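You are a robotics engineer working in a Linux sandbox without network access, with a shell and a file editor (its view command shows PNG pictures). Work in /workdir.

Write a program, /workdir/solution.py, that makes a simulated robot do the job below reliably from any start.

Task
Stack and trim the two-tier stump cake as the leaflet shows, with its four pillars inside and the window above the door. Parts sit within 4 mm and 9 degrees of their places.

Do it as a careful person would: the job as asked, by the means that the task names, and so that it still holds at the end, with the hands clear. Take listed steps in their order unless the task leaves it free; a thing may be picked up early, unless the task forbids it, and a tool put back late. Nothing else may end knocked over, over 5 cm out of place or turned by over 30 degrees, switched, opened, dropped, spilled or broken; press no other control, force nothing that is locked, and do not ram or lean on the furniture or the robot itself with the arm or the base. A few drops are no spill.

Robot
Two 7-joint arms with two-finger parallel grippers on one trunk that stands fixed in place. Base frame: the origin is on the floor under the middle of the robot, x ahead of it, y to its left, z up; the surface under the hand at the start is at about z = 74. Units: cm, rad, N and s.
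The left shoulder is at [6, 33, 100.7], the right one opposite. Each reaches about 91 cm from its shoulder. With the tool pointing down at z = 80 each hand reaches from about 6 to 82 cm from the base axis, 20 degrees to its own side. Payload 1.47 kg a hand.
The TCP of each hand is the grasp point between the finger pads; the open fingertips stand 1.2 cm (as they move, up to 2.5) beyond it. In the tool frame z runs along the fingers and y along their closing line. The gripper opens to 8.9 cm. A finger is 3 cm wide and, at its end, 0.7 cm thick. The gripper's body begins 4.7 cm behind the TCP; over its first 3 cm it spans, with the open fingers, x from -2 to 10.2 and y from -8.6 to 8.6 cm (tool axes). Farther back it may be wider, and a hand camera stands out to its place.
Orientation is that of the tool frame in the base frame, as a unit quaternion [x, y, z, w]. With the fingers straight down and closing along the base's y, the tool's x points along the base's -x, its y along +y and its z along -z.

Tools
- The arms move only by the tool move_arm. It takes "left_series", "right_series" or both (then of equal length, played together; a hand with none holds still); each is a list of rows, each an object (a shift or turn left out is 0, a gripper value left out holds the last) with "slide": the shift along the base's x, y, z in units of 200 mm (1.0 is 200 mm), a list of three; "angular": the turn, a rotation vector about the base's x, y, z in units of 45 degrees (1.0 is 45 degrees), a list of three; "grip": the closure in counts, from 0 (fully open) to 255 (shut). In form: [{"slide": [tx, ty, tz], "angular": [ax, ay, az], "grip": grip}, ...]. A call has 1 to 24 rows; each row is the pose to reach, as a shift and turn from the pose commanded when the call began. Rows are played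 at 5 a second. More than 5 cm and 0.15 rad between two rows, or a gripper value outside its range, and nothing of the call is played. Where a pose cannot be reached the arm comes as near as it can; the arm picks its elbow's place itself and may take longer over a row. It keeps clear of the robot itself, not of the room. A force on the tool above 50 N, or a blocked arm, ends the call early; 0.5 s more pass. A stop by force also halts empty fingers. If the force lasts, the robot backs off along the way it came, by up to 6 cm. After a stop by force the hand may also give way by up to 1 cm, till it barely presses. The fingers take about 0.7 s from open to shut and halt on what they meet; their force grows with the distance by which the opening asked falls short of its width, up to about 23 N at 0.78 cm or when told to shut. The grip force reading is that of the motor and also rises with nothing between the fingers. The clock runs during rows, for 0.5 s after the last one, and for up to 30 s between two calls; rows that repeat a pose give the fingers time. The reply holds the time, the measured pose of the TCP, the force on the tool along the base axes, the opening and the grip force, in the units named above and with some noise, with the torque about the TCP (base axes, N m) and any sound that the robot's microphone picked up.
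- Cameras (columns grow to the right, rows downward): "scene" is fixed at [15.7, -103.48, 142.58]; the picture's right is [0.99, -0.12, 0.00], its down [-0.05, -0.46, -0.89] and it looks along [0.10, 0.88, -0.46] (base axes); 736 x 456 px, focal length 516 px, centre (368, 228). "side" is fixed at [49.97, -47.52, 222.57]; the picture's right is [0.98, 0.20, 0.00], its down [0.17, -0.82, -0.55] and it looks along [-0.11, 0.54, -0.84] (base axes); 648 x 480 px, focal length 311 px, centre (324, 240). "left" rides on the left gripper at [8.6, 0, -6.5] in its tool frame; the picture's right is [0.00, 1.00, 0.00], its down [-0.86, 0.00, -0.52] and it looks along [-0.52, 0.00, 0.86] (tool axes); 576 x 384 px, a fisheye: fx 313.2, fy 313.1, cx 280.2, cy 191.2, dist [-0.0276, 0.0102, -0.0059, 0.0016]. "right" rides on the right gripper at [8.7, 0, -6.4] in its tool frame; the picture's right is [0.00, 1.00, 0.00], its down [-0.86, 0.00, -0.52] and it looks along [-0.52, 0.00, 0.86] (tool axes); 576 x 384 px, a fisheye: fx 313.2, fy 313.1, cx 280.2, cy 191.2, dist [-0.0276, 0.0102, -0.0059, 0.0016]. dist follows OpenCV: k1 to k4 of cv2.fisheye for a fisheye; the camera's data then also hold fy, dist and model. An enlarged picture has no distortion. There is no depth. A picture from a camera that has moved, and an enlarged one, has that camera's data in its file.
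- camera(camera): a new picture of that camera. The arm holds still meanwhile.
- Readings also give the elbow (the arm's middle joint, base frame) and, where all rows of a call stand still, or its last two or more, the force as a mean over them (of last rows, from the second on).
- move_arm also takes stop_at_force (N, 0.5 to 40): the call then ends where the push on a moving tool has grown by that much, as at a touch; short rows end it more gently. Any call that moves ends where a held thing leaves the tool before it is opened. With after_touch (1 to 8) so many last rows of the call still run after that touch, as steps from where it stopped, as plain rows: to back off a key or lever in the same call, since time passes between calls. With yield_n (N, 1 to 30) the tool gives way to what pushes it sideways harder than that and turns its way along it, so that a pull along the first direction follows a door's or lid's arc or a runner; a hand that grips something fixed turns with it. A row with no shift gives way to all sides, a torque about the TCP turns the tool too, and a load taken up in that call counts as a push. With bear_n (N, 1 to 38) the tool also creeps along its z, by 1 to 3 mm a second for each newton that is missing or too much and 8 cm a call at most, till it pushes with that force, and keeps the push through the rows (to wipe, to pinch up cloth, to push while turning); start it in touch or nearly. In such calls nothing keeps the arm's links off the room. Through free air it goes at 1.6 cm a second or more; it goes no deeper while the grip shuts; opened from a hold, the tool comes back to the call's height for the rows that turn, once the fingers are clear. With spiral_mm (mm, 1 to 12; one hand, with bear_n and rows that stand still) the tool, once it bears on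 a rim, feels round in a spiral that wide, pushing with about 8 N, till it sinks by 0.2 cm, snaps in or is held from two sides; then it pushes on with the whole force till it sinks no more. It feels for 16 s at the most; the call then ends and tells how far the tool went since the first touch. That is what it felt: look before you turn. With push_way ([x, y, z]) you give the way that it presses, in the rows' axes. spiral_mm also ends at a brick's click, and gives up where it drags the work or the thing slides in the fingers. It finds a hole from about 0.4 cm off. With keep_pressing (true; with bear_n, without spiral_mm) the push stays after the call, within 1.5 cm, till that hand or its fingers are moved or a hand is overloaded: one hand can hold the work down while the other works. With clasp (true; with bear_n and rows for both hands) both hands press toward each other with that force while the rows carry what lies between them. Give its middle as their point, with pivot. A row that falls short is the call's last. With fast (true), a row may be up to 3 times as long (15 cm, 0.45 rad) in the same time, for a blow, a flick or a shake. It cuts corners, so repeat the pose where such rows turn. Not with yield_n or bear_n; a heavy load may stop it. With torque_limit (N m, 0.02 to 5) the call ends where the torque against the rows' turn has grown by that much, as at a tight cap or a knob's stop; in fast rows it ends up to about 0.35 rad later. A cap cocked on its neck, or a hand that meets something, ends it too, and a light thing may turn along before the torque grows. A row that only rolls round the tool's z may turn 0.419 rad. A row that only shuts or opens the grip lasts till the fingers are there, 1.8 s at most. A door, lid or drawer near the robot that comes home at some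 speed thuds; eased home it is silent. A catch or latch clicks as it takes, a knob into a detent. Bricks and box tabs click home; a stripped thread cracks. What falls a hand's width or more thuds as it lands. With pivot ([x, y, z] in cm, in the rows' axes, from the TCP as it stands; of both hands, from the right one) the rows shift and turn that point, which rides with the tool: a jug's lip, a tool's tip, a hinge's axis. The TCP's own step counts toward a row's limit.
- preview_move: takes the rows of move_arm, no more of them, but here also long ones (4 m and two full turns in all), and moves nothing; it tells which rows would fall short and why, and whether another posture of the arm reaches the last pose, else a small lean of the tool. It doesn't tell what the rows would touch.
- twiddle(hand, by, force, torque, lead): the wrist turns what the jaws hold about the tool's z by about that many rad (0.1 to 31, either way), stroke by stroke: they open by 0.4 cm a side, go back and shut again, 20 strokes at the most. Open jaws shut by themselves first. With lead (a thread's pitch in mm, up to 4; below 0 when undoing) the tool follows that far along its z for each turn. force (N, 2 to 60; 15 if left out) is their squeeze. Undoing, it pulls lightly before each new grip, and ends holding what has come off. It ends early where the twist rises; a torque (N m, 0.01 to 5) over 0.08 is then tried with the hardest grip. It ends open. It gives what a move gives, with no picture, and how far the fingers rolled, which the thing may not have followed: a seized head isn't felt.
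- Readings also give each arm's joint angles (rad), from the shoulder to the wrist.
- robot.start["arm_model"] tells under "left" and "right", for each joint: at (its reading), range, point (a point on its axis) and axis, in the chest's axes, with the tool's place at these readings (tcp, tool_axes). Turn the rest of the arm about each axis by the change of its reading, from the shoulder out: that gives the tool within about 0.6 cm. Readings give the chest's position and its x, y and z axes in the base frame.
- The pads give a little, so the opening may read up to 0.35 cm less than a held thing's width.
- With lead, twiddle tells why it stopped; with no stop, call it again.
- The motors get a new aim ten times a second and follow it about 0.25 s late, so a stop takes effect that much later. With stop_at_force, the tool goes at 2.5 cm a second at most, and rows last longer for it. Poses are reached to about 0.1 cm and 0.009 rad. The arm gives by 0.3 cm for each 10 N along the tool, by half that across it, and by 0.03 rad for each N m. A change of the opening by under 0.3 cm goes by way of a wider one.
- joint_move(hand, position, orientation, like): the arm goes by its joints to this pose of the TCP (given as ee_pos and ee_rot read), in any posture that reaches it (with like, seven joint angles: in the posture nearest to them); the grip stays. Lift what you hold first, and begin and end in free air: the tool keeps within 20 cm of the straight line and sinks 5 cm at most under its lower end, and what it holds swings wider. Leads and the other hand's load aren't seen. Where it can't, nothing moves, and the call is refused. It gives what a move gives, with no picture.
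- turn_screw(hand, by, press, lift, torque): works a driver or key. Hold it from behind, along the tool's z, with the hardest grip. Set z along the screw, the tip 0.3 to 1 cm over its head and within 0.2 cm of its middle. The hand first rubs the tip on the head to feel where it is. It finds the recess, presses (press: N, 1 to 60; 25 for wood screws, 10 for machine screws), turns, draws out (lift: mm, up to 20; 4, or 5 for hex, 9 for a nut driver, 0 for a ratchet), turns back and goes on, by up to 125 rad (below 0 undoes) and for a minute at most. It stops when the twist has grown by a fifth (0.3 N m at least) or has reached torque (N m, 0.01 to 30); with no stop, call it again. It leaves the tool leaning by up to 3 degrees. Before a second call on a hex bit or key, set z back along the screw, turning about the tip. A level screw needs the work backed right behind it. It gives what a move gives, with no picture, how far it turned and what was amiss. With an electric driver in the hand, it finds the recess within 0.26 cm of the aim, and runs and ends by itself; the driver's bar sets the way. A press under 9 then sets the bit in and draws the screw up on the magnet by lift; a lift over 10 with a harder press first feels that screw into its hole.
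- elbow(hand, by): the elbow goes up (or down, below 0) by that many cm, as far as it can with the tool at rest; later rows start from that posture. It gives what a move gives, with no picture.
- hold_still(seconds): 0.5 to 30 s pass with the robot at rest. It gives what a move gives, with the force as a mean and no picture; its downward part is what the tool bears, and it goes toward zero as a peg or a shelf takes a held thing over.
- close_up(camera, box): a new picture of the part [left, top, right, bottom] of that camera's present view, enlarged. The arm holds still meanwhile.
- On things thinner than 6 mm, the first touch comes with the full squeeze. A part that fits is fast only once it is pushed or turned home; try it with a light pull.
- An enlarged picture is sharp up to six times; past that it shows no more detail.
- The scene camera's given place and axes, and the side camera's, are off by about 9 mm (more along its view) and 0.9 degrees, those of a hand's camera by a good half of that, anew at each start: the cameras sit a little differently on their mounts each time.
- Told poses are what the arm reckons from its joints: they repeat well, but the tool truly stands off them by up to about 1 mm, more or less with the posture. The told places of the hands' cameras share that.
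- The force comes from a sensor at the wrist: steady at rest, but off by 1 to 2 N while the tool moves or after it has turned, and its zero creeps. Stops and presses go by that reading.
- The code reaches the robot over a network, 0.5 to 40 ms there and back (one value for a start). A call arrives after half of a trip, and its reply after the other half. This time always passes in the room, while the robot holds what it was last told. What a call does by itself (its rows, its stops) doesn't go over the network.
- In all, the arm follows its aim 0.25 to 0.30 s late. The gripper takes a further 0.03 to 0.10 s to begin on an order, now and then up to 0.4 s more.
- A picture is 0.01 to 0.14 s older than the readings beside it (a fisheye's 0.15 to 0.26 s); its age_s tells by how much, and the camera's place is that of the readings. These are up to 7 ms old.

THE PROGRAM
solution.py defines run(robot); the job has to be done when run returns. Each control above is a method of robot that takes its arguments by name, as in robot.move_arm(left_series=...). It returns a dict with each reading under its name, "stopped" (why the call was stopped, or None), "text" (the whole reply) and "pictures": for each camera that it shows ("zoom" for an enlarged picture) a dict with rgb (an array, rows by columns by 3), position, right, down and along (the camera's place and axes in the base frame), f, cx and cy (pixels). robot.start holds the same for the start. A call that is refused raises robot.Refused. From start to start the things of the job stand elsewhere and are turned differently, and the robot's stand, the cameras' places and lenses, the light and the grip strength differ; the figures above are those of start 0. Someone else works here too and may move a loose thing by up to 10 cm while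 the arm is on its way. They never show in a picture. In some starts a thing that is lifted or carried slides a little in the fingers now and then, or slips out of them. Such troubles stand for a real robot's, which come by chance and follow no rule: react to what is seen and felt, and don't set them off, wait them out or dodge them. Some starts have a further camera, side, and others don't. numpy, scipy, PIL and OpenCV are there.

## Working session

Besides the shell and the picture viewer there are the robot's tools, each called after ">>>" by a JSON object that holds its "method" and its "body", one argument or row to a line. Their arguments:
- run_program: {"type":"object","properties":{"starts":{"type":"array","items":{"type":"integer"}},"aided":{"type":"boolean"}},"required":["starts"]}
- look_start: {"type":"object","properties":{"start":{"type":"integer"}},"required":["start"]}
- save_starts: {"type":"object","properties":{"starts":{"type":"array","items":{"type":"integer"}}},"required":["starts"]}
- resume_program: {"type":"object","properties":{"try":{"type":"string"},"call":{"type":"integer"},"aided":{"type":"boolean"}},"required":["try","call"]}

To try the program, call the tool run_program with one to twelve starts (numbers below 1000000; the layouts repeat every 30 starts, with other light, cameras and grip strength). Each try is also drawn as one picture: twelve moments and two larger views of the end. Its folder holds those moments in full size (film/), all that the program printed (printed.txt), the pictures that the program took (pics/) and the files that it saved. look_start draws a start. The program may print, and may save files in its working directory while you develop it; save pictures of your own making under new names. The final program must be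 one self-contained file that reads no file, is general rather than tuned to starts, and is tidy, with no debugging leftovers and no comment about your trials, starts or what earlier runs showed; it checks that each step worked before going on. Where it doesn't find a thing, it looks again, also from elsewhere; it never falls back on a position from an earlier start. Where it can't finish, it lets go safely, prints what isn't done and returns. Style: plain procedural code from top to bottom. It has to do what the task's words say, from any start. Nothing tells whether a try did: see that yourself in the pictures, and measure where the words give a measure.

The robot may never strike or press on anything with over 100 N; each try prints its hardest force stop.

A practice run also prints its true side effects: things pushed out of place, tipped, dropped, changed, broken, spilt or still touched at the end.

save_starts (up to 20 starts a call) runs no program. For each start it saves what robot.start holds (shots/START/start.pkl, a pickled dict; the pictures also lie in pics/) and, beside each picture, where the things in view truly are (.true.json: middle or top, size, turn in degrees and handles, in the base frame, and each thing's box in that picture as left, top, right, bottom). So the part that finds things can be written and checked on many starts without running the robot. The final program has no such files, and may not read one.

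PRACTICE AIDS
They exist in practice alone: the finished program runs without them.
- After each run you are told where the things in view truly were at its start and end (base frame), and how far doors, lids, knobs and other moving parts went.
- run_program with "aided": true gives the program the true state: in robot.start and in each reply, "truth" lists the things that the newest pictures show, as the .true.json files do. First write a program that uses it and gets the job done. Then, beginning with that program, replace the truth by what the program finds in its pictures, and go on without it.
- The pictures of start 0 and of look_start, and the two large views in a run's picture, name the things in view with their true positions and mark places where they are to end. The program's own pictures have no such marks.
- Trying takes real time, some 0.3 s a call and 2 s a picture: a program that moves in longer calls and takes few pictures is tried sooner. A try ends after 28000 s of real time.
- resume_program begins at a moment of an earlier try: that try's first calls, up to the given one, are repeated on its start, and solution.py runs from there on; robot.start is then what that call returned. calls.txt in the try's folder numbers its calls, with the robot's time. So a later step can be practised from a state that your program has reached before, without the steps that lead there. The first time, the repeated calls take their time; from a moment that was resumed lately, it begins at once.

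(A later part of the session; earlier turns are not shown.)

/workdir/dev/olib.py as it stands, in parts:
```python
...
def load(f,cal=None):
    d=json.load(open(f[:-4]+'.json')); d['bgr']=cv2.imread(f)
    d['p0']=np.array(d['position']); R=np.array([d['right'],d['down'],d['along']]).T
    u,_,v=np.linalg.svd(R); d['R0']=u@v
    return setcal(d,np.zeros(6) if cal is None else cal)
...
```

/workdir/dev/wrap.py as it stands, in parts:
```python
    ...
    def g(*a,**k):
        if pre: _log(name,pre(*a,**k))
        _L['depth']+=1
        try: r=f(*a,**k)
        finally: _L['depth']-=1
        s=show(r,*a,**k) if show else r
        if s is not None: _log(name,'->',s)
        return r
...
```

View /workdir/runs/035_start25/film.png

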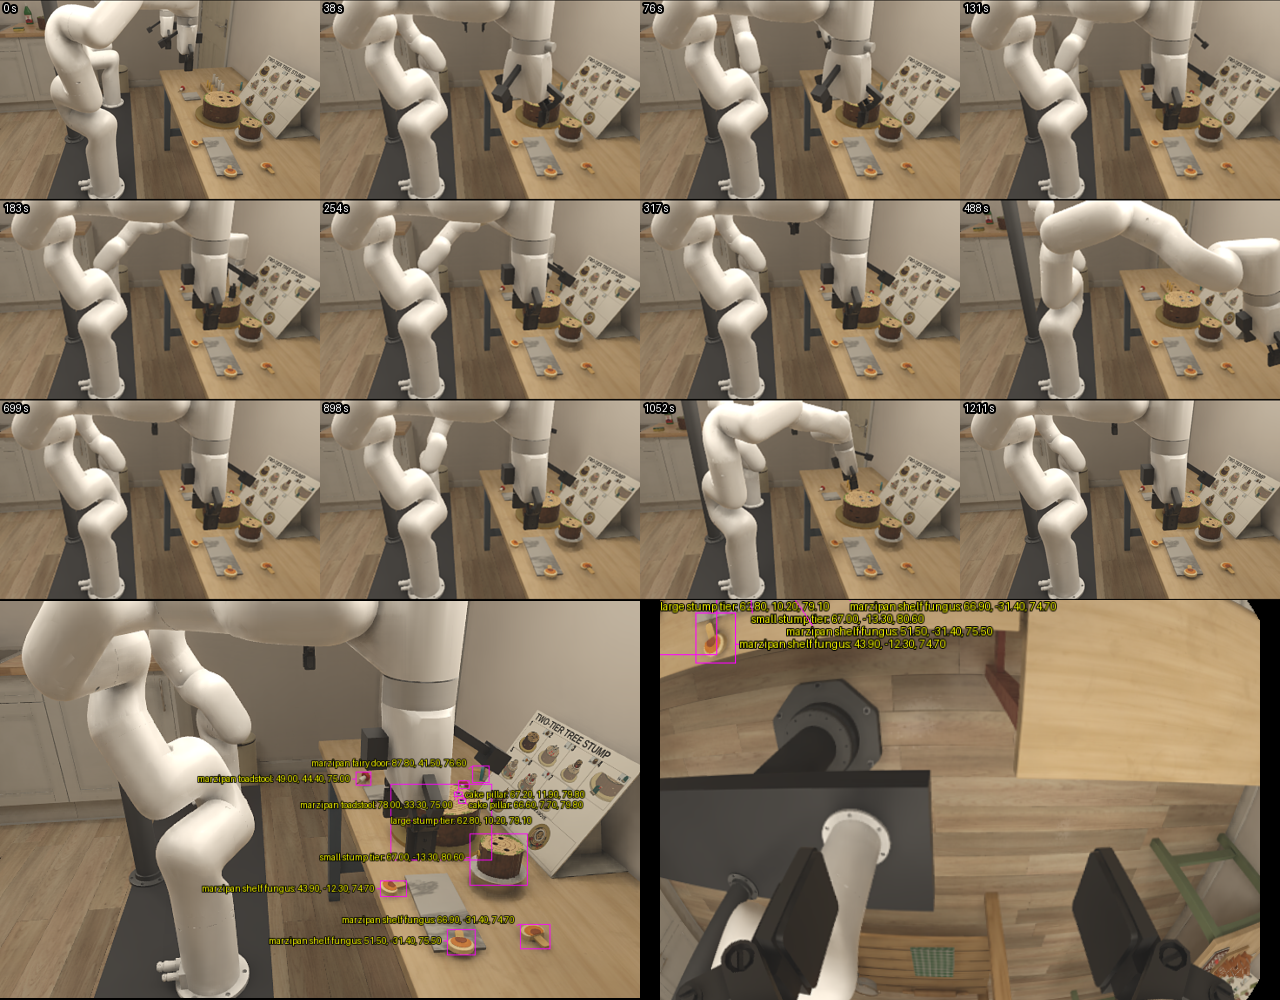

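```bash
cd /workdir; ls shots | sort -n | tr '\n' ' '; ls shots/1/pics; cat shots/1/pics/000_scene.true.json | head -60; cat dev/src/d_find.py | sed -n 1,250p
```

```text
0 1 2 3 4 5 6 7 8 9 10 11 12 13 14 15 16 17 18 19 000_left.json
000_left.png
000_left.true.json
000_right.json
000_right.png
000_right.true.json
000_scene.json
000_scene.png
000_scene.true.json
000_side.json
000_side.png
000_side.true.json
{"time_s": 0.0, "things": [{"name": "large stump tier", "centre": [46.5, -5.0, 79.1], "size": [26.0, 26.0, 10.2], "yaw": -92.0, "tilt": 0, "foot_top_z": [74.0, 84.2], "box": [467, 241, 543, 302]}, {"name": "cake pillar", "centre": [59.3, 31.3, 79.1], "size": [1.8, 1.8, 9.2], "yaw": -88.0, "tilt": 0, "foot_top_z": [74.5, 83.6], "box": [500, 207, 506, 221]}, {"name": "cake pillar", "centre": [59.5, 26.1, 79.1], "size": [1.8, 1.8, 9.2], "yaw": -88.0, "tilt": 0, "foot_top_z": [74.5, 83.6], "box": [505, 210, 512, 228]}, {"name": "cake pillar", "centre": [59.6, 20.9, 79.1], "size": [1.8, 1.8, 9.2], "yaw": -88.0, "tilt": 0, "foot_top_z": [74.5, 83.6], "box": [511, 216, 517, 234]}, {"name": "cake pillar", "centre": [59.7, 15.7, 79.1], "size": [1.8, 1.8, 9.2], "yaw": -88.0, "tilt": 0, "foot_top_z": [74.5, 83.6], "box": [516, 223, 523, 241]}, {"name": "small stump tier", "centre": [50.9, -36.1, 80.6], "size": [12.0, 12.0, 7.3], "yaw": -88.0, "tilt": 0, "foot_top_z": [77.0, 84.3], "box": [537, 299, 578, 338]}, {"name": "beeswax candle", "centre": [53.9, 26.3, 78.2], "size": [0.9, 0.9, 7.5], "yaw": -88.0, "tilt": 0, "foot_top_z": [74.5, 82.0], "box": [492, 215, 496, 228]}, {"name": "beeswax candle", "centre": [54.0, 22.3, 78.2], "size": [0.9, 0.9, 7.5], "yaw": -88.0, "tilt": 0, "foot_top_z": [74.5, 82.0], "box": [496, 220, 500, 233]}, {"name": "beeswax candle", "centre": [54.1,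 18.3, 78.2], "size": [0.9, 0.9, 7.5], "yaw": -88.0, "tilt": 0, "foot_top_z": [74.5, 82.0]}, {"name": "marzipan toadstool", "centre": [30.6, 14.4, 75.0], "size": [3.2, 3.0, 6.1], "yaw": -157.0, "tilt": 73, "foot_top_z": [72.7, 77.4], "box": [438, 245, 450, 258]}, {"name": "marzipan toadstool", "centre": [45.9, 37.7, 75.0], "size": [3.2, 3.0, 6.1], "yaw": 122.0, "tilt": 73, "foot_top_z": [72.7, 77.4], "box": [462, 213, 471, 222]}, {"name": "marzipan shelf fungus", "centre": [35.5, -32.6, 75.5], "size": [4.8, 5.9, 1.5], "yaw": 176.0, "tilt": 0, "foot_top_z": [74.8, 76.3], "box": [495, 323, 510, 337]}, {"name": "marzipan shelf fungus", "centre": [27.9, -41.0, 74.7], "size": [4.8, 5.9, 1.5], "yaw": -78.0, "tilt": 0, "foot_top_z": [74.0, 75.5], "box": [479, 348, 499, 361]}, {"name": "marzipan shelf fungus", "centre": [38.4, -51.8, 74.7], "size": [4.8, 5.9, 1.5], "yaw": -147.0, "tilt": 0, "foot_top_z": [74.0, 75.5], "box": [527, 366, 548, 381]}, {"name": "marzipan fairy door", "centre": [40.7, 29.1, 76.6], "size": [4.0, 5.6, 5.2], "yaw": -159.0, "tilt": 0, "foot_top_z": [74.0, 79.2], "box": [450, 220, 465, 234]}, {"name": "marble door board", "centre": [38.2, 20.0, 74.4], "size": [10.0, 10.0, 0.8], "yaw": -90.0, "tilt": 0, "foot_top_z": [74.0, 74.8], "box": [443, 236, 476, 253]}]}

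# ---------------------------------------------------------------- finding the things

CELL = 0.2
HOLES = {"cake": [(PILLAR_HOLES, 1.09), (TOADSTOOL_HOLES, 0.46)], "tier": [(CANDLE_HOLES, 0.625)]}
# For each look of a loose part: the turns in which it can rest, and the usual area of its first colour.
RESTING = {
    "door": [turn(x=angle) for angle in (0, -43, 112)] + [turn(y=angle) for angle in (-90, 90)],
    "fungus": [turn()] + [turn(y=90) @ turn(z=angle) for angle in (-26, -154, 90)],
    "upturned": [turn(y=180)],
    "toadstool": [turn(x=73), turn(), turn(x=160)],
    "candle": [turn(x=90)],
    "pillar": [turn(x=90)],
}
AREAS = {"door": 14.0, "fungus": 5.5, "upturned": 4.0, "toadstool": 5.5}


def add_thing(kind, pose=None, shape=None, base=None):
    thing = dict(kind=kind, pose=pose, shape=shape or SHAPES[kind], base=base,
                 held=None, done=False, rough=False, lost=None, moves=0, pushes=0, misses=[])
    state["things"].append(thing)
    return thing


def things_of(*kinds):
    return [thing for thing in state["things"] if thing["kind"] in kinds]


def move_thing(thing, pose):
    """Gives a thing a new pose and takes along what stands on it."""
    for rider in state["things"]:
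        if rider["base"] is thing:
            move_thing(rider, pose @ inv(thing["pose"]) @ rider["pose"])
    thing["pose"] = pose


def grid_of(xs, ys, cell=CELL):
    x, y = np.meshgrid(np.arange(*xs, cell), np.arange(*ys, cell))
    return np.stack([x, y, 0 * x], -1)


def from_above(pic, image, grid, height, bodies=()):
    """A picture's image laid on a level plane, and where that plane is in plain sight."""
    points, eye = grid + (0, 0, height), pic["pose"][:3, 3]
    pixels, sights = project(pic, points), (points[::3, ::3] - eye).reshape(-1, 3)
    lengths = norm(sights, axis=1)
    free = cast(pic["fingers"] + list(bodies), eye, sights / lengths[:, None])[1] > lengths - 0.5
    free = free.reshape(points[::3, ::3].shape[:2]).repeat(3, 0).repeat(3, 1)[:grid.shape[0], :grid.shape[1]]
    return sample(image, pixels), free & within(pic, pixels)


def mean_of(layers, least=1):
    """The mean of (image, in sight) pairs, counting at least so many of them."""
    return sum(image * seen for image, seen in layers) / np.maximum(sum(seen * 1.0 for _, seen in layers), least)


def colour_map(pics, colour, grid, heights, bodies=()):
    return mean_of([from_above(pic, likeness(pic, colour), grid, z, bodies) for pic in pics for z in heights])


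def hole_map(pics, radius, grid, height):
    """How much each place on a plane looks like a dark hole of a radius."""
    disc = cv2.getStructuringElement(cv2.MORPH_ELLIPSE, (2 * round(radius / CELL) + 5,) * 2)
    layers = []
    for pic in pics:
        bright, seen = from_above(pic, np.log(pic["rgb"][..., 0] + 12), grid, height)
        darker = cv2.morphologyEx(bright, cv2.MORPH_BLACKHAT, disc).clip(0, 0.9)
        layers.append((cv2.GaussianBlur(darker, (0, 0), 0.55 * radius / CELL), seen))
    return np.sqrt(mean_of(layers))


def best_match(layers, grid, yaws):
    """The level pose at which the (map, spots, weight) layers have the highest mean, and that mean."""
    best, pad, (rows, columns) = (-1.0, None), round(10 / CELL), grid.shape[:2]
    padded = [np.pad(image * weight / len(spots), pad).astype(np.float32) for image, spots, weight in layers]
    for yaw in yaws:
        total = np.zeros((rows, columns), np.float32)
        for image, (_, spots, _) in zip(padded, layers):
            for i, j in np.round(np.array(spots) @ turn(z=yaw)[:2, :2].T / CELL + pad).astype(int):
                total += image[j:j + rows, i:i + columns]
        if total.max() > best[0]:
            best = total.max(), shift(*grid.reshape(-1, 3)[total.argmax()]) @ turn(z=yaw)
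    return best[1], best[0] / sum(weight for _, _, weight in layers)


def find_tier(kind, pics, grid, heights, yaws=np.arange(0, 360, 2.5)):
    """The large or the small tier by the pattern of its holes, with its top at one of some heights."""
    found = []
    for height in heights:
        layers = [(hole_map(pics, radius, grid, height), spots, len(spots)) for spots, radius in HOLES[kind]]
        if kind == "tier":
            moss = cv2.dilate(colour_map(pics, "moss", grid, [height]), np.ones((3, 3)))
            layers.append((moss, lathe([(3.95, 0)], sides=16)[:, :2], 2))
        pose, score = best_match(layers, grid, yaws)
        found.append((shift(z=height - (TIER_HEIGHT if kind == "tier" else 0)) @ pose, score))
    return max(found, key=lambda entry: entry[1])


def find_rack(pics, grid, rack):
    """The rack, by what stands in it and by its empty holes. None if it isn't seen."""
    riders = [thing for thing in state["things"] if thing["base"] is rack]
    bodies, table = obstacles(rack, *riders), state["table"]
    layers = [(np.maximum(colour_map(pics, SHAPES[kind][0]["colour"], grid, table + np.array(heights), bodies),
                          hole_map(pics, radius, grid, table + RACK_TOP)), RACK_PLACES[kind], weight)
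              for kind, heights, radius, weight in (("pillar", (4, 6, 8), 1.05, 2), ("candle", (3.5, 5, 6.3), 0.55, 3))]
    pose, score = best_match(layers, grid, np.arange(0, 360, 2.0))
    shape = rack["shape"] + [moved(piece, inv(rack["pose"]) @ thing["pose"]) for thing in riders for piece in thing["shape"]]
    return fit(pics, shape, shift(z=table) @ pose, (1, 1, 0.01, 0.03, 0.03, 3), bodies)[0] if score > 0.35 else None


def find_leaflet(pics, cake):
    """The middle of the leaflet's lower edge: where a white sheet, 42 wide, begins behind the cake."""
    x, y = cake["pose"][:2, 3]
    grid = grid_of((x + 5, x + 40), (y - 40, y + 40), 0.5)
    layers = [from_above(pic, likeness(pic, "white"), grid, state["table"], obstacles(*things_of("room"))) for pic in pics]
    vote = np.where(np.any([seen for _, seen in layers], axis=0), np.minimum(mean_of(layers) - 0.25, 0.25), 0.0)
    sheet = np.zeros((97, 17))
    sheet[6:-6, 2:8], sheet[6:-6, 8:] = -1, 0.7
    sheet[:6, 8:] = sheet[-6:, 8:] = -2
    scores = ndimage.correlate(vote, sheet, mode="constant")[50:-50, 14:-14]
    return shift(*grid[50:-50, 14:-14].reshape(-1, 3)[scores.argmax()][:2], state["table"])


def find_boards(pics, grid):
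    """The flat marble boards, as low slabs that the fingers should keep off."""
    bodies = obstacles(*things_of("board", "door", "fungus", "toadstool"))
    grey = colour_map(pics, "white", grid, [state["table"] + 0.8], bodies) > 0.45
    grey = cv2.morphologyEx(grey.astype(np.uint8), cv2.MORPH_CLOSE, np.ones((5, 5)))
    grey = cv2.morphologyEx(grey, cv2.MORPH_OPEN, cv2.getStructuringElement(cv2.MORPH_ELLIPSE, (13, 13)))
    boards = []
    for contour in cv2.findContours(grey, cv2.RETR_EXTERNAL, cv2.CHAIN_APPROX_SIMPLE)[0]:
        (i, j), sides, yaw = cv2.minAreaRect(contour)
        a, b = (np.array(sides) + 1) * CELL / 2
        if 4 < min(a, b) < 6.5 and max(a, b) < 14:
            pose = shift(grid[0, 0, 0] + i * CELL, grid[0, 0, 1] + j * CELL, state["table"]) @ turn(z=yaw)
            boards.append((pose, [solid("board", box((-a, a), (-b, b), (0, 0.8)))]))
    return boards


def on_table(point, margin=0.0):
    """Whether a point is over the part of the table that the arms can serve."""
    return margin - 44 < point[0] - things_of("room")[0]["pose"][0, 3] < 19.5 - margin and abs(point[1]) < 72 - margin


def blobs(pic, kind):
    """Places of the patches in a picture that have the colour and about the size of a loose part."""
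    patches = cv2.morphologyEx((likeness(pic, SHAPES[kind][0]["colour"]) > 0.5).astype(np.uint8),
                               cv2.MORPH_OPEN, np.ones((2, 2) if pic["dist"] is not None else (5, 5)))
    count, _, sizes, middles = cv2.connectedComponentsWithStats(patches)
    if count < 2:
        return []
    eye, rays = pic["pose"][:3, 3], rays_of(pic, middles[1:])
    bodies = obstacles(*[thing for thing in things_of(*RESTING) if not thing["done"] and not thing["base"]])
    first, far = cast(bodies + pic["fingers"], eye, rays)
    found = []
    for thing in things_of(kind):
        if thing["done"] or thing["base"]:
            first[norm(np.cross(rays, apply(thing["pose"], thing["shape"][0]["middle"]) - eye), axis=1) < 2] = -1
    for ray, index, distance, pixels in zip(rays, first, far, sizes[1:, cv2.CC_STAT_AREA]):
        if 0 <= index < len(bodies) and bodies[index][1]["colour"] in ("table", "board", "plain", "dark"):
            distance -= (2.5 if kind == "door" else 1.2) / max(0.3, -ray[2])
            share = pixels * (distance / pic["f"][0]) ** 2 / AREAS[kind]
            if 0.2 < share < 1.9 and on_table(eye + ray * distance):
                found.append((eye + ray * distance, min(share, 1.0)))
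    return found


def sightings(pics, kind):
    """The places where pictures show a loose part that isn't yet done, the likeliest first."""
    groups = []
    for point, weight in sorted((blob for pic in pics for blob in blobs(pic, kind)), key=lambda blob: -blob[1]):
        group = next((group for group in groups if norm(group[0][0][:2] - point[:2]) < 3), None)
        if group is None:
            groups.append([(point, weight)])
        else:
            group.append((point, weight))
    groups.sort(key=lambda group: -sum(weight ** 2 for _, weight in group))
    return [np.average([point for point, _ in group], 0, [weight for _, weight in group]) for group in groups]


def ground_of(grid, bodies):
    """A grid laid over the tops of some solids and into the rack's holes."""
    eye, rack = np.array([50, 0, 1e4]), things_of("rack")[0]
    sights = (grid + (0, 0, state["table"]) - eye).reshape(-1, 3)
    rays = sights / norm(sights, axis=1, keepdims=True)
    tops = (eye[2] + rays[:, 2] * cast(bodies, eye, rays)[1]).clip(state["table"]).reshape(grid.shape[:2])
    for place in apply(rack["pose"], [(x, y, 0) for places in RACK_PLACES.values() for x, y in places]):
        tops[(norm(grid[..., :2] - place[:2], axis=2) < 1.4) & (tops < place[2] + RACK_TOP + 0.1)] = place[2] + RACK_FLOOR
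    return np.dstack([grid[..., :2], tops])


def circling(image, radius):
    """A map's values at eight places around each of its cells."""
    return [np.roll(image, (j, i), (0, 1)) for i, j in np.round(lathe([(radius / CELL, 0)], sides=8)[:, :2]).astype(int)]


def find_standing(kind, pics, grid):
    """The (pose, score) of places where a pillar's bright rim or a candle's shaft shows that it stands on end."""
    bodies, total, views = obstacles(), 0, 0
    ground = ground_of(grid, bodies)
    for pic in pics:
        if kind == "pillar":
            white, seen = from_above(pic, likeness(pic, "white"), ground, 9.15, bodies)
            bright = from_above(pic, np.log(pic["rgb"].mean(2) + 12), ground, 9.15)[0]
            rim, white = (circling(cv2.dilate(image, np.ones((2, 2))), 0.8) for image in (bright, white))
            score = ((np.min(rim, 0) - np.max(circling(bright, 0.25), 0)) / 0.6).clip(0, 1) * np.mean(white, 0)
        else:
            layers = [from_above(pic, likeness(pic, "yellow", True), ground, z, bodies) for z in (2.6, 3.9, 5.2, 6.5)]
            shaft, seen = mean_of(layers), np.all([seen for _, seen in layers], 0)
            score = (shaft - np.mean(circling(shaft, 1.2), 0)).clip(0)
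        total, views = total + cv2.dilate(score * seen, np.ones((3, 3))), views + seen
    scores = cv2.blur(total / np.sqrt(np.maximum(views, 2)), (3, 3)) / 1.6
    peaks = (scores == ndimage.maximum_filter(scores, 15)) & (scores > 0.33)
    return [(shift(*place), score) for place, score in zip(ground[peaks], scores[peaks])
            if clearance(place[None] + (0, 0, 4), bodies) > 0.2]


def find_lying(kind, pics, grid):
    """The (pose, score) of places where a narrow bar of a pillar's or a candle's colour shows that it lies."""
    shape, bodies, found = SHAPES[kind], obstacles(), []
    radius, _, length = shape[0]["corners"].max(0)
    disc = cv2.getStructuringElement(cv2.MORPH_ELLIPSE, (2 * round(radius / CELL) + 7,) * 2)
    along = list(itertools.product(np.linspace(-0.45, 0.45, 9) * length, (-radius / 2, radius / 2)))
    beyond = [(-0.7 * length, 0), (0.7 * length, 0)]
    for height in state["table"] + radius + np.array([0, 1, 2, RACK_TOP, CAKE_HEIGHT]):
        layers = []
        for pic in pics:
            blue, seen = from_above(pic, np.log(pic["rgb"][..., 2] + 12), grid, height, bodies)
            ridge = cv2.morphologyEx(blue, cv2.MORPH_TOPHAT if kind == "pillar" else cv2.MORPH_BLACKHAT, disc)
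            layers.append(((ridge / 0.4).clip(0, 1) * from_above(pic, likeness(pic, shape[0]["colour"]), grid, height)[0], seen))
        bars = mean_of(layers, 2)
        for _ in range(2):
            place, score = best_match([(bars, along, 1.5), (bars, beyond, -0.5)], grid, range(0, 180, 6))
            bars[norm(grid - place[:3, 3], axis=2) < length / 2] = 0
            pose = shift(z=height) @ place @ turn(y=90) @ shift(z=-length / 2)
            pose, support = fit(pics, shape, pose, (1, 1, 1, 15, 15, 1), bodies)
            if score * support ** 0.5 > 0.4 and clearance(apply(pose, [shape[0]["middle"]]), bodies) > 0:
                found.append((level_spin(kind, pose), score * support ** 0.5))
    return found


def afloat(shape, pose, slack):
    """1 for a pose that keeps a shape above the table, within slack, and less for one that sinks it."""
    return math.exp(min(0, corners_of(shape, pose)[:, 2].min() + slack - state["table"]) / 2)


def level_spin(kind, pose):
    """A round part's pose, spun about its own axis so that its y axis is level."""
    if kind in ("door", "fungus", "tier") or not 15 < tilt_of(pose) < 172:
```

```bash
cd /workdir; cat dev/src/d_find.py | sed -n 250,445p
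```

```text
    if kind in ("door", "fungus", "tier") or not 15 < tilt_of(pose) < 172:
        return pose
    return pose @ turn(z=math.degrees(math.atan2(pose[2, 1], pose[2, 0])))


def recognise(thing, look, pics, middle):
    """The pose of a loose part whose coloured piece is at about middle, and how well it fits."""
    shape, others = SHAPES[look], obstacles(thing, *things_of("room", "board"))
    around, guesses = middle + box(*[(-4.5, 4.5)] * 2, (-1, 1)), []
    for rest in RESTING[look]:
        poses = [shift(*middle) @ turn(z=yaw) @ rest @ shift(*-shape[0]["middle"]) for yaw in range(0, 360, 15)]
        guesses += [(colour_match(pics, shape, pose, others, around) * afloat(shape, pose, 1.5), pose) for pose in poses]
    fits = []
    for _, guess in sorted(guesses, key=lambda guess: -guess[0]):
        if len(fits) < 5 and all(norm(turn_of(guess @ inv(tried))) > 35 for _, _, tried in fits):
            pose, _ = fit(pics, shape, guess, (1, 1, 1, 25, 25, 25), others, reach=1.0)
            pose, support = fit(pics, shape, pose, (1, 1, 1, 25, 25, 25), others, reach=0.4)
            score = support * colour_match(pics, shape, pose, others, around) ** 0.5 * afloat(shape, pose, 0.8)
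            fits.append((score, pose, guess))
    score, pose, _ = max(fits, key=lambda entry: entry[0])
    return level_spin(thing["kind"], pose), score


def inspect(thing):
    """Looks from two or more sides at a loose part and measures it. False if it isn't there."""
    look = "upturned" if thing["kind"] == "fungus" and tilt_of(thing["pose"]) > 110 else thing["kind"]
    point = apply(thing["pose"], SHAPES[look][0]["middle"])
    looks, pics, normal, push = [], [], 0.02 * np.eye(3), 0.02 * point
    while len(pics) < 3 and len(looks) - len(pics) < 2:
        pic = view(HANDS, point + lathe([(5.0, 0)], sides=8), looks, skip=[thing],
                   facing=thing["pose"][:3, 2] if look == "fungus" else (0, 0, 1))
        if not pic:
            break
        looks.append(pic)
        if look == "upturned" and any(norm(place[:2] - point[:2]) < 4.5 for place, _ in blobs(pic, "fungus")):
            thing["pose"] = shift(*thing["pose"][:3, 3]) @ turn(z=heading_of(thing["pose"]) + 180)
            return inspect(thing)
        near = [place for place, _ in blobs(pic, look) if norm(place[:2] - point[:2]) < 4.5]
        if near:
            pics.append(pic)
            eye = pic["pose"][:3, 3]
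            ray = min(near, key=lambda place: norm(place - point)) - eye
            across = np.eye(3) - np.outer(ray, ray) / (ray @ ray)
            normal, push = normal + across, push + across @ eye
            point = np.linalg.solve(normal, push)
        if near and len(pics) > 1:
            pose, score = recognise(thing, look, pics, point)
            if score > (0.65 if len(pics) == 2 else 0.45):
                thing["pose"] = pose
                return True
    return False


def table_grid():
    wall = things_of("room")[0]["pose"][0, 3] + 19.5
    return grid_of((wall - 62, wall - 1), (-72, 72))


def survey():
    """Plain pictures of the whole table, from both hands."""
    wall, pics = things_of("room")[0]["pose"][0, 3] + 19.5, []
    nudge = np.array([(0, 0), (5, -7), (-4, 7)][state["surveys"] % 3])
    state["surveys"] += 1
    for hand in sorted(HANDS, key=lambda hand: abs(tool_of(hand)[1, 3])):
        side = 1 if hand == "left" else -1
        places = [(wall - back, across * side) for back, across in ((42, 14), (20, 34), (42, 46))]
        for place in [thing["lost"] + (4, 8 * side) for thing in state["things"] if thing["lost"] is not None] + places:
            target = np.r_[place + nudge, state["table"]]
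            choices = [(abs(math.sin(math.radians(heading))) * 4 + abs(pitch + 15) / 15 + (distance - 36) / 6,
                        viewpoint(target, distance, heading, pitch))
                       for heading, pitch, distance in itertools.product(range(0, 360, 20), (-15, 0, 15), (36, 42))]
            if go_to_best([hand], choices):
                pics.append(snap(hand))
    return pics


def hole_places(thing):
    """Points around a tier's holes, but for those that something stands over."""
    holes = [piece for piece in thing["shape"] if piece["colour"] == "dark"]
    free = [piece for piece in holes if clearance(apply(thing["pose"], [piece["middle"] + (0, 0, 1)]), obstacles(thing)) > 0]
    return corners_of(free or holes, thing["pose"], 0.8 if len(free) > 2 else 1.2)


def hole_views(hand, cake):
    """Pictures of the cake's holes from many sides, each with the holes' pixels and cm per pixel there."""
    ways = np.array(list(itertools.product(range(0, 360, 30), (-32, -10, 14), (-22, 0, 22), (23, 34))), float)
    marks = np.c_[np.cos(np.radians(ways[:, 0])), np.sin(np.radians(ways[:, 0])), ways[:, 1:] / (28, 28, 14)]
    used, seen = [], []
    while len(seen) < 6 and len(used) < 14:
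        middle = apply(cake["pose"], (0, -0.7, 0))
        poses = [viewpoint(middle, distance, heading, pitch, roll) for heading, pitch, roll, distance in ways]
        novelty = np.min([norm(marks - marks[k], axis=1) for k in used], axis=0) if used else 0 * ways[:, 0]
        if not go_to_best([hand], list(zip(-4 * novelty, poses))):
            break
        used.append(int(np.argmin([norm(pose - tool_of(hand)) for pose in poses])))
        pic = zoom(hand, hole_places(cake))
        grid = grid_of(middle[0] + np.array([-12, 12]), middle[1] + np.array([-12, 12]))
        pose, score = find_tier("cake", [pic], grid, [middle[2]], heading_of(cake["pose"]) + np.arange(-20, 21, 2.5))
        pose, support = fit([pic], cake["shape"], pose, (1, 1, 1, 3, 3, 3), reach=0.4)
        if score > 0.5 and support > 0.92 and norm(pose[:2, 3] - cake["pose"][:2, 3]) < 2.5:
            pixels = project(pic, apply(pose, CAKE_HOLES))
            seen.append((pic, pixels, within(pic, pixels, 20) * norm(middle - pic["pose"][:3, 3]) / pic["f"][0]))
        elif (pose := find_cake([snap(hand)], 0.6)) is not None:  # Only the two small holes tell how it is turned.
            cake["pose"] = pose
    return seen


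def calibrate(cake):
    """Finds the cake, how the hand cameras sit and how the joints read off. False if the pictures disagree."""
    seen = {hand: hole_views(hand, cake) for hand in HANDS}
    likely = np.tile([0.45, 0.45, 0.8] + [0.35] * 3 + [0.06] * 7, 2)

    def errors(x):
        places, misses = apply(cake["pose"] @ shift(*x[:3]) @ turn(z=x[3]), CAKE_HOLES), []
        for hand, own in zip(HANDS, x[4:].reshape(2, 13)):
            for pic, pixels, scale in seen[hand]:
                pose = drift(hand, pic["joints"], own[6:]) @ pic["told"] @ motion(own[:6])
                misses.append((project(dict(pic, pose=pose), places) - pixels) * scale[:, None] / 0.02)
        return np.r_[np.ravel(misses), x[4:] / likely]

    best = least_squares(errors, np.zeros(30))
    if best.cost > 250 or min(len(views) for views in seen.values()) < 4:
        return False
    cake["pose"] = cake["pose"] @ shift(*best.x[:3]) @ turn(z=best.x[3])
    for hand, own in zip(HANDS, best.x[4:].reshape(2, 13)):
        state["mount"][hand], state["bias"][hand] = motion(own[:6]), own[6:]
    return True


def find_cake(pics, least):
    """The large tier by its holes, or by the small tier's once that covers them. None if it scores too low."""
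    known, top = things_of("cake")[0]["pose"], state["table"] + CAKE_HEIGHT
    grid, yaws = grid_of((25, 85), (-36, 36)), np.arange(0, 360, 2.5)
    if state["surveys"]:
        grid = grid_of(known[0, 3] + np.array([-20, 20]), known[1, 3] + np.array([-20, 20]))
        yaws = heading_of(known) + np.arange(-35, 36, 2.5)
    if any(tier["done"] for tier in things_of("tier")):
        pose, score = find_tier("tier", pics, grid, [top + TIER_SEAT[2, 3] + TIER_HEIGHT], yaws)
        pose = pose @ inv(TIER_SEAT)
    else:
        pose, score = find_tier("cake", pics, grid, [top], yaws)
    if score < least:
        return None
    return pose if known is None or norm(pose[:2, 3] - known[:2, 3]) > 1 else known


def find_ring(pics):
    """The pastry ring by its bright rim. None if it isn't seen."""
    grid = table_grid()
    rim = colour_map(pics, "white", grid, [state["table"] + 4], obstacles(*things_of("ring")))
    rim = np.sqrt(cv2.morphologyEx(rim.astype(np.float32), cv2.MORPH_TOPHAT, np.ones((5, 5))).clip(0))
    pose, score = best_match([(rim, lathe([(4.15, 0)])[:, :2], 1)], grid, [0])
    return shift(z=state["table"]) @ pose if score > 0.25 else None


def take_stock():
    """Surveys the table and notes where everything is that isn't yet on the cake."""
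    pics, grid = survey(), table_grid()
    room, cake, tier, rack, ring = (things_of(kind)[0] for kind in ("room", "cake", "tier", "rack", "ring"))
    pose = find_cake(pics, 0.65)
    if pose is not None:
        move_thing(cake, pose)
    if not tier["done"] and not tier["held"]:
        heights = np.array([4, 2.5, 1] + ([CAKE_HEIGHT + 0.8] if state["surveys"] > 1 else []))
        pose, score = find_tier("tier", pics, grid, state["table"] + TIER_HEIGHT + heights)
        tier["pose"] = pose if score > 0.52 else None
        if score > 0.52 and abs(pose[2, 3] - state["table"] - 4) < 0.5:
            ring["pose"] = shift(*pose[:2, 3], state["table"])
        elif ring["pose"] is None:
            ring["pose"] = find_ring(pics)
    pose = find_rack(pics, grid, rack)
    if pose is not None:
        move_thing(rack, pose)
    if state["surveys"] == 1:
        room["pose"] = find_leaflet(pics, cake)
    state["things"] = [thing for thing in state["things"] if thing["kind"] != "board"]
    for pose, shape in find_boards(pics, grid):
        add_thing("board", pose, shape)
    for kind in ("door", "fungus", "toadstool", "pillar", "candle"):
        loose = [thing for thing in things_of(kind) if not (thing["done"] or thing["base"] or thing["held"])]
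        for thing in loose:
            thing["pose"], thing["rough"] = None, True
        found = find_standing(kind, pics, grid) + find_lying(kind, pics, grid) if loose and kind in RACK_PLACES else []
        for look in [kind] + ["upturned"] * (kind == "fungus" and state["surveys"] > 1) if loose and kind in AREAS else ():
            for point in sightings(pics, look)[:len(loose) + 2]:
                showing = [pic for pic in pics if any(norm(point - place) < 3.5 for place, _ in blobs(pic, look))]
                found += [recognise(loose[0], look, showing, point)] if showing else []
        places = state["places"][kind] = []
        for pose, _ in sorted(found, key=lambda entry: -entry[1]):
            if all(norm(apply(pose - other, SHAPES[kind][0]["middle"])) > 1.5 for other in places):
                places.append(pose)
        for thing in loose:
            thing["pose"] = places.pop(0) if places else None
```

>>> {"method": "save_starts", "body": {
  "starts": [20,21,22,23,24,25,26,27,28,29]
}}

```text
shots/20: start.pkl, pics/000_scene.true.json, pics/000_right.true.json, pics/000_left.true.json, pics/000_side.true.json
shots/21: start.pkl, pics/000_scene.true.json, pics/000_right.true.json, pics/000_left.true.json, pics/000_side.true.json
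shots/22: start.pkl, pics/000_scene.true.json, pics/000_right.true.json, pics/000_left.true.json, pics/000_side.true.json
shots/23: start.pkl, pics/000_scene.true.json, pics/000_right.true.json, pics/000_left.true.json, pics/000_side.true.json
shots/24: start.pkl, pics/000_scene.true.json, pics/000_right.true.json, pics/000_left.true.json, pics/000_side.true.json
shots/25: start.pkl, pics/000_scene.true.json, pics/000_right.true.json, pics/000_left.true.json, pics/000_side.true.json
shots/26: start.pkl, pics/000_scene.true.json, pics/000_right.true.json, pics/000_left.true.json, pics/000_side.true.json
shots/27: start.pkl, pics/000_scene.true.json, pics/000_right.true.json, pics/000_left.true.json, pics/000_side.true.json
shots/28: start.pkl, pics/000_scene.true.json, pics/000_right.true.json, pics/000_left.true.json, pics/000_side.true.json
shots/29: start.pkl, pics/000_scene.true.json, pics/000_right.true.json, pics/000_left.true.json, pics/000_side.true.json
```

```bash
cd /workdir/dev; cat > lay.py <<'E'
import json,glob,numpy as np
def layout(n):
    T=[]
    for f in sorted(glob.glob(f'/workdir/shots/{n}/pics/*.true.json')):
        for t in json.load(open(f))['things']:
            if not any(t['name']==u['name'] and np.linalg.norm(np.subtract(t['centre'],u['centre']))<0.5 for u in T): T.append(t)
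    return T
if __name__=='__main__':
    for n in range(30):
        T=layout(n); g=lambda w:[t for t in T if w in t['name']]
        f=lambda ts:' '.join('%3.0f,%3.0f'%tuple(t['centre'][:2])+('*' if t['centre'][2]-t['size'][2]/2>74.5 and 'fung' in t['name'] else '') for t in ts)
        c=g('large')[0]; d=lambda t:min(np.hypot(t['centre'][0]-6,t['centre'][1]-s) for s in(33,-33))
        print('%2d cake %s y%4.0f | tier %s z%.0f | door %s | fung %s | toad %s | pil %s | far %.0f'%(n,f([c]),c['yaw'],f(g('small')),g('small')[0]['centre'][2],f(g('fairy')),f(g('fungus')),f(g('toadstool')),f(g('pillar')[:1]),max(d(t) for t in T)))
E
python3 lay.py; python3 -c "
import pickle
for n in (0,25,28,5):
    s=pickle.load(open('/workdir/shots/%d/start.pkl'%n,'rb')); print(s['chest position'],s['arm_model']['left']['point'][:2],s['arm_model']['right']['point'][:2])"
```

```text
 0 cake  55,  4 y-176 | tier  66,-20 z81 | door  51, 23 | fung  62,-35  53,-18*  42,-40 | toad  68, 50  50, 40 | pil  69, 40 | far 65
 1 cake  46, -5 y -92 | tier  51,-36 z81 | door  41, 29 | fung  36,-33*  28,-41  38,-52 | toad  31, 14  46, 38 | pil  59, 31 | far 56
 2 cake  60,  4 y -91 | tier  65,-22 z81 | door  40, 13 | fung  47,-37  48,-30*  59,-36* | toad  48, 30  72, 34 | pil  64, 40 | far 66
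 3 cake  53,-10 y -90 | tier  62,-39 z81 | door  38, 22 | fung  34,-28  44,-28*  47,-59 | toad  63,  6  44, 25 | pil  62, 28 | far 63
 4 cake  52, -0 y -89 | tier  62,-32 z81 | door  48, 38 | fung  33, -9  58,-18  48,-46 | toad  36, 29  49, 18 | pil  63, 41 | far 58
 5 cake  52, 11 y -92 | tier  61,-18 z81 | door  38, 42 | fung  36, -7  35,-21  62,-30 | toad  48, 55  44, 36 | pil  64, 46 | far 59
 6 cake  58, -4 y -90 | tier  60,-26 z81 | door  45, 14 | fung  39, -6  40,-17  51,-47* | toad  47, 39  39,  7 | pil  66, 32 | far 63
 7 cake  52,  4 y -90 | tier  58,-26 z81 | door  56, 48 | fung  34,-36  40,-25*  34,-13 | toad  34, 18  41, 21 | pil  61, 39 | far 55
 8 cake  59,  7 y -91 | tier  63,-20 z81 | door  45, 41 | fung  39,-26  43,-12*  50,-34* | toad  49, 27  41, 27 | pil  67, 42 | far 63
 9 cake  59, 10 y -96 | tier  60,-20 z81 | door  40, 16 | fung  46,-38  39,  5  57,-37 | toad  70, 27  75, 43 | pil  64, 51 | far 70
10 cake  47,  4 y -89 | tier  54,-19 z81 | door  32, 23 | fung  29, -0  29,-12  36,-30* | toad  34, 42  63, 35 | pil  53, 42 | far 57
11 cake  58,  6 y -88 | tier  64,-18 z81 | door  48, 41 | fung  39, 16  42,-42  47,-27* | toad  39, 27  78, 31 | pil  66, 42 | far 72
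12 cake  42, -9 y 174 | tier  57,-32 z81 | door  41, 22 | fung  65,-46  53,-45  36,-33* | toad  63, -6  62, 36 | pil  61, 26 | far 63
13 cake  54, -4 y -88 | tier  59,-36 z81 | door  40, 32 | fung  48,-23*  36,-46*  34,-18 | toad  35, 11  34, -5 | pil  60, 31 | far 58
14 cake  63,  5 y -90 | tier  71,-20 z81 | door  57, 23 | fung  47,-14*  44, 16  44,-25 | toad  86, 32  52, 36 | pil  70, 41 | far 80
15 cake  46,  6 y -85 | tier  56,-19 z81 | door  36, 38 | fung  43,-20*  30,-18  38,-34* | toad  28, 27  68, 39 | pil  55, 45 | far 62
16 cake  60,  9 y -88 | tier  64,-22 z81 | door  48, 34 | fung  42,-36  44,-22*  39,  1 | toad  79, 38  41, 24 | pil  66, 47 | far 73
17 cake  54,  4 y -88 | tier  57,-38 z78 | door  50, 33 | fung  35,  7  46,-24*  41,-36* | toad  51, 47  34, 20 | pil  64, 40 | far 59
18 cake  52,  5 y -90 | tier  57,-24 z81 | door  34, 14 | fung  37,-42  41,-12*  57,-38 | toad  50, 29  36, 37 | pil  62, 41 | far 57
19 cake  62,  6 y -87 | tier  71,-19 z81 | door  43, 10 | fung  72,-31  46,-26  58,-27* | toad  47, 43  58, 28 | pil  74, 43 | far 69
20 cake  58, 10 y -91 | tier  64,-20 z81 | door  40, 11 | fung  51,-11*  39,-18  52,-20* | toad  50, 47  71, 36 | pil  65, 51 | far 65
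21 cake  52, -4 y -95 | tier  56,-47 z78 | door  34, 11 | fung  35,-23  49,-34*  37,-45* | toad  52, 37  34, -6 | pil  63, 36 | far 58
22 cake  58,  6 y -90 | tier  68,-27 z81 | door  54, 35 | fung  39,-24  53,-24*  39, -9 | toad  73, 40  47, 55 | pil  66, 41 | far 67
23 cake  55, -0 y -94 | tier  65,-31 z81 | door  48, 39 | fung  40,-44  50,-31*  51,-47 | toad  46, 27  73, 30 | pil  68, 36 | far 67
24 cake  61, -6 y -88 | tier  67,-35 z81 | door  56, 13 | fung  55,-26*  69,-50  51,-54 | toad  83, 20  49, 16 | pil  71, 34 | far 78
25 cake  63, 10 y -97 | tier  67,-13 z81 | door  88, 42 | fung  67,-31  52,-31*  44,-12 | toad  78, 33  49, 44 | pil  71, 46 | far 82
26 cake  44, -8 y  -2 | tier  56,-53 z78 | door  43, 25 | fung  36,-40*  28,-37  27,-46 | toad  68, 25  49, 37 | pil  56, 26 | far 63
27 cake  50,  6 y -89 | tier  59,-25 z81 | door  29, 31 | fung  29,-24  42,-27*  34,-34* | toad  41, 48  32, 10 | pil  58, 44 | far 74
28 cake  57, -9 y -85 | tier  49,-54 z78 | door  47, 28 | fung  78,-38  44,-29*  39,-38 | toad  58, 33  54, 14 | pil  70, 28 | far 72
29 cake  46,-10 y -84 | tier  56,-42 z81 | door  69, 21 | fung  43,-31*  34,-50  28,-29 | toad  31, 27  36, 15 | pil  54, 29 | far 64
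[0.02, 0.0, 100.7] [[6.0, 33.0, 0.0], [6.0, 33.0, 0.0]] [[6.0, -33.0, 0.0], [6.0, -33.0, 0.0]]
[-0.02, 0.0, 100.7] [[6.0, 33.0, 0.0], [6.0, 33.0, 0.0]] [[6.0, -33.0, 0.0], [6.0, -33.0, 0.0]]
[-0.01, 0.0, 100.7] [[6.0, 33.0, 0.0], [6.0, 33.0, 0.0]] [[6.0, -33.0, 0.0], [6.0, -33.0, 0.0]]
[-0.01, -0.0, 100.68] [[6.0, 33.0, 0.0], [6.0, 33.0, 0.0]] [[6.0, -33.0, 0.0], [6.0, -33.0, 0.0]]
```

```bash
cd /workdir/runs/034_start28; ls; sed -n '250,480p' calls.txt | cut -c1-150 | awk 'NR<4'; ls pics | tr '\n' ' ' | cut -c1-2500
```

```text
calls.txt
film
film.png
pics
printed.txt
solution.py
250 403.1 s move_arm
251 403.1 s close_up
252 404.7 s joint_move
000_left.json 000_left.png 000_right.json 000_right.png 000_scene.json 000_scene.png 000_side.json 000_side.png 006_zoom.json 006_zoom.png 010_zoom.json 010_zoom.png 013_zoom.json 013_zoom.png 017_zoom.json 017_zoom.png 022_zoom.json 022_zoom.png 025_zoom.json 025_zoom.png 034_zoom.json 034_zoom.png 038_zoom.json 038_zoom.png 041_zoom.json 041_zoom.png 046_zoom.json 046_zoom.png 051_zoom.json 051_zoom.png 055_zoom.json 055_zoom.png 059_left.json 059_left.png 062_left.json 062_left.png 066_left.json 066_left.png 073_right.json 073_right.png 077_right.json 077_right.png 080_right.json 080_right.png 089_zoom.json 089_zoom.png 101_zoom.json 101_zoom.png 105_zoom.json 105_zoom.png 116_zoom.json 116_zoom.png 121_zoom.json 121_zoom.png 132_zoom.json 132_zoom.png 136_zoom.json 136_zoom.png 146_zoom.json 146_zoom.png 152_zoom.json 152_zoom.png 163_zoom.json 163_zoom.png 166_zoom.json 166_zoom.png 177_zoom.json 177_zoom.png 181_zoom.json 181_zoom.png 191_zoom.json 191_zoom.png 195_zoom.json 195_zoom.png 205_zoom.json 205_zoom.png 212_zoom.json 212_zoom.png 216_zoom.json 216_zoom.png 220_zoom.json 220_zoom.png 234_zoom.json 234_zoom.png 238_zoom.json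 238_zoom.png 246_zoom.json 246_zoom.png 254_zoom.json 254_zoom.png 257_zoom.json 257_zoom.png 262_zoom.json 262_zoom.png 272_zoom.json 272_zoom.png 277_zoom.json 277_zoom.png 285_zoom.json 285_zoom.png 290_zoom.json 290_zoom.png 298_zoom.json 298_zoom.png 301_zoom.json 301_zoom.png 306_zoom.json 306_zoom.png 318_zoom.json 318_zoom.png 325_zoom.json 325_zoom.png 334_zoom.json 334_zoom.png 343_zoom.json 343_zoom.png 353_zoom.json 353_zoom.png 356_zoom.json 356_zoom.png 368_zoom.json 368_zoom.png 370_zoom.json 370_zoom.png 373_zoom.json 373_zoom.png 377_zoom.json 377_zoom.png 387_zoom.json 387_zoom.png 390_zoom.json 390_zoom.png 398_zoom.json 398_zoom.png 401_zoom.json 401_zoom.png 404_zoom.json 404_zoom.png 409_zoom.json 409_zoom.png 418_zoom.json 418_zoom.png 424_zoom.json 424_zoom.png 427_zoom.json 427_zoom.png 432_zoom.json 432_zoom.png 441_zoom.json 441_zoom.png 444_zoom.json 444_zoom.png 448_zoom.json 448_zoom.png 460_zoom.json 460_zoom.png 463_zoom.json 463_zoom.png 468_zoom.json 468_zoom.png 476_zoom.json 476_zoom.png 484_zoom.json 484_zoom.png 487_zoom.json 487_zoom.png 491_zoom.json 491_zoom.png 502_zoom.json 502_zoom.png 505_zoom.json 505_zoom.png 513_zoom.json 513_zoom.png 517_zoom.json 517_zoom.png 526_zoom.json 526_zoom.png 536_zoom.json 536_zoom.png 545_zoom.json 545_zoom.png 552_zoom.json 552_zoom.png 560_zo
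```

```bash
cd /workdir/dev; cat sv.py; python3 sv.py 034_start28 0 0 0.5 262,272,277,285,290,298,301,306,318,325,334,343,353,356,368,370,373,377,387,390,398,401,404,409,418,424,427,432,441,444,448,460,463,468,476,484
```

```text
# sv.py RUN A B [scale] : montage of the pictures taken between two calls
from dl import *
pic,ns,calls=load_pics(sys.argv[1]); sel=[n for n in ns if int(sys.argv[2])<=n<=int(sys.argv[3])]
if len(sys.argv)>5: sel=[int(x) for x in sys.argv[5].split(',')]
ims=[]
for n in sel:
    im=cv2.imread(pic(n)['file']); im=cv2.resize(im,None,fx=384/im.shape[0],fy=384/im.shape[0],interpolation=cv2.INTER_AREA); ims.append(im)
mont(ims,3 if len(ims)>4 else len(ims) if len(ims)<4 else 2,'/workdir/pics/m1.png',float(sys.argv[4]) if len(sys.argv)>4 else 0.8,[str(n) for n in sel]); print(sel)Traceback (most recent call last):
  File "/workdir/dev/sv.py", line 3, in <module>
    pic,ns,calls=load_pics(sys.argv[1]); sel=[n for n in ns if int(sys.argv[2])<=n<=int(sys.argv[3])]
                 ~~~~~~~~~^^^^^^^^^^^^^
  File "/workdir/dev/dl.py", line 47, in load_pics
    calls,start=pickle.load(open(run+'/calls.pkl','rb'))
                            ~~~~^^^^^^^^^^^^^^^^^^^^^^^
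FileNotFoundError: [Errno 2] No such file or directory: '/workdir/runs/034_start28/calls.pkl'
```

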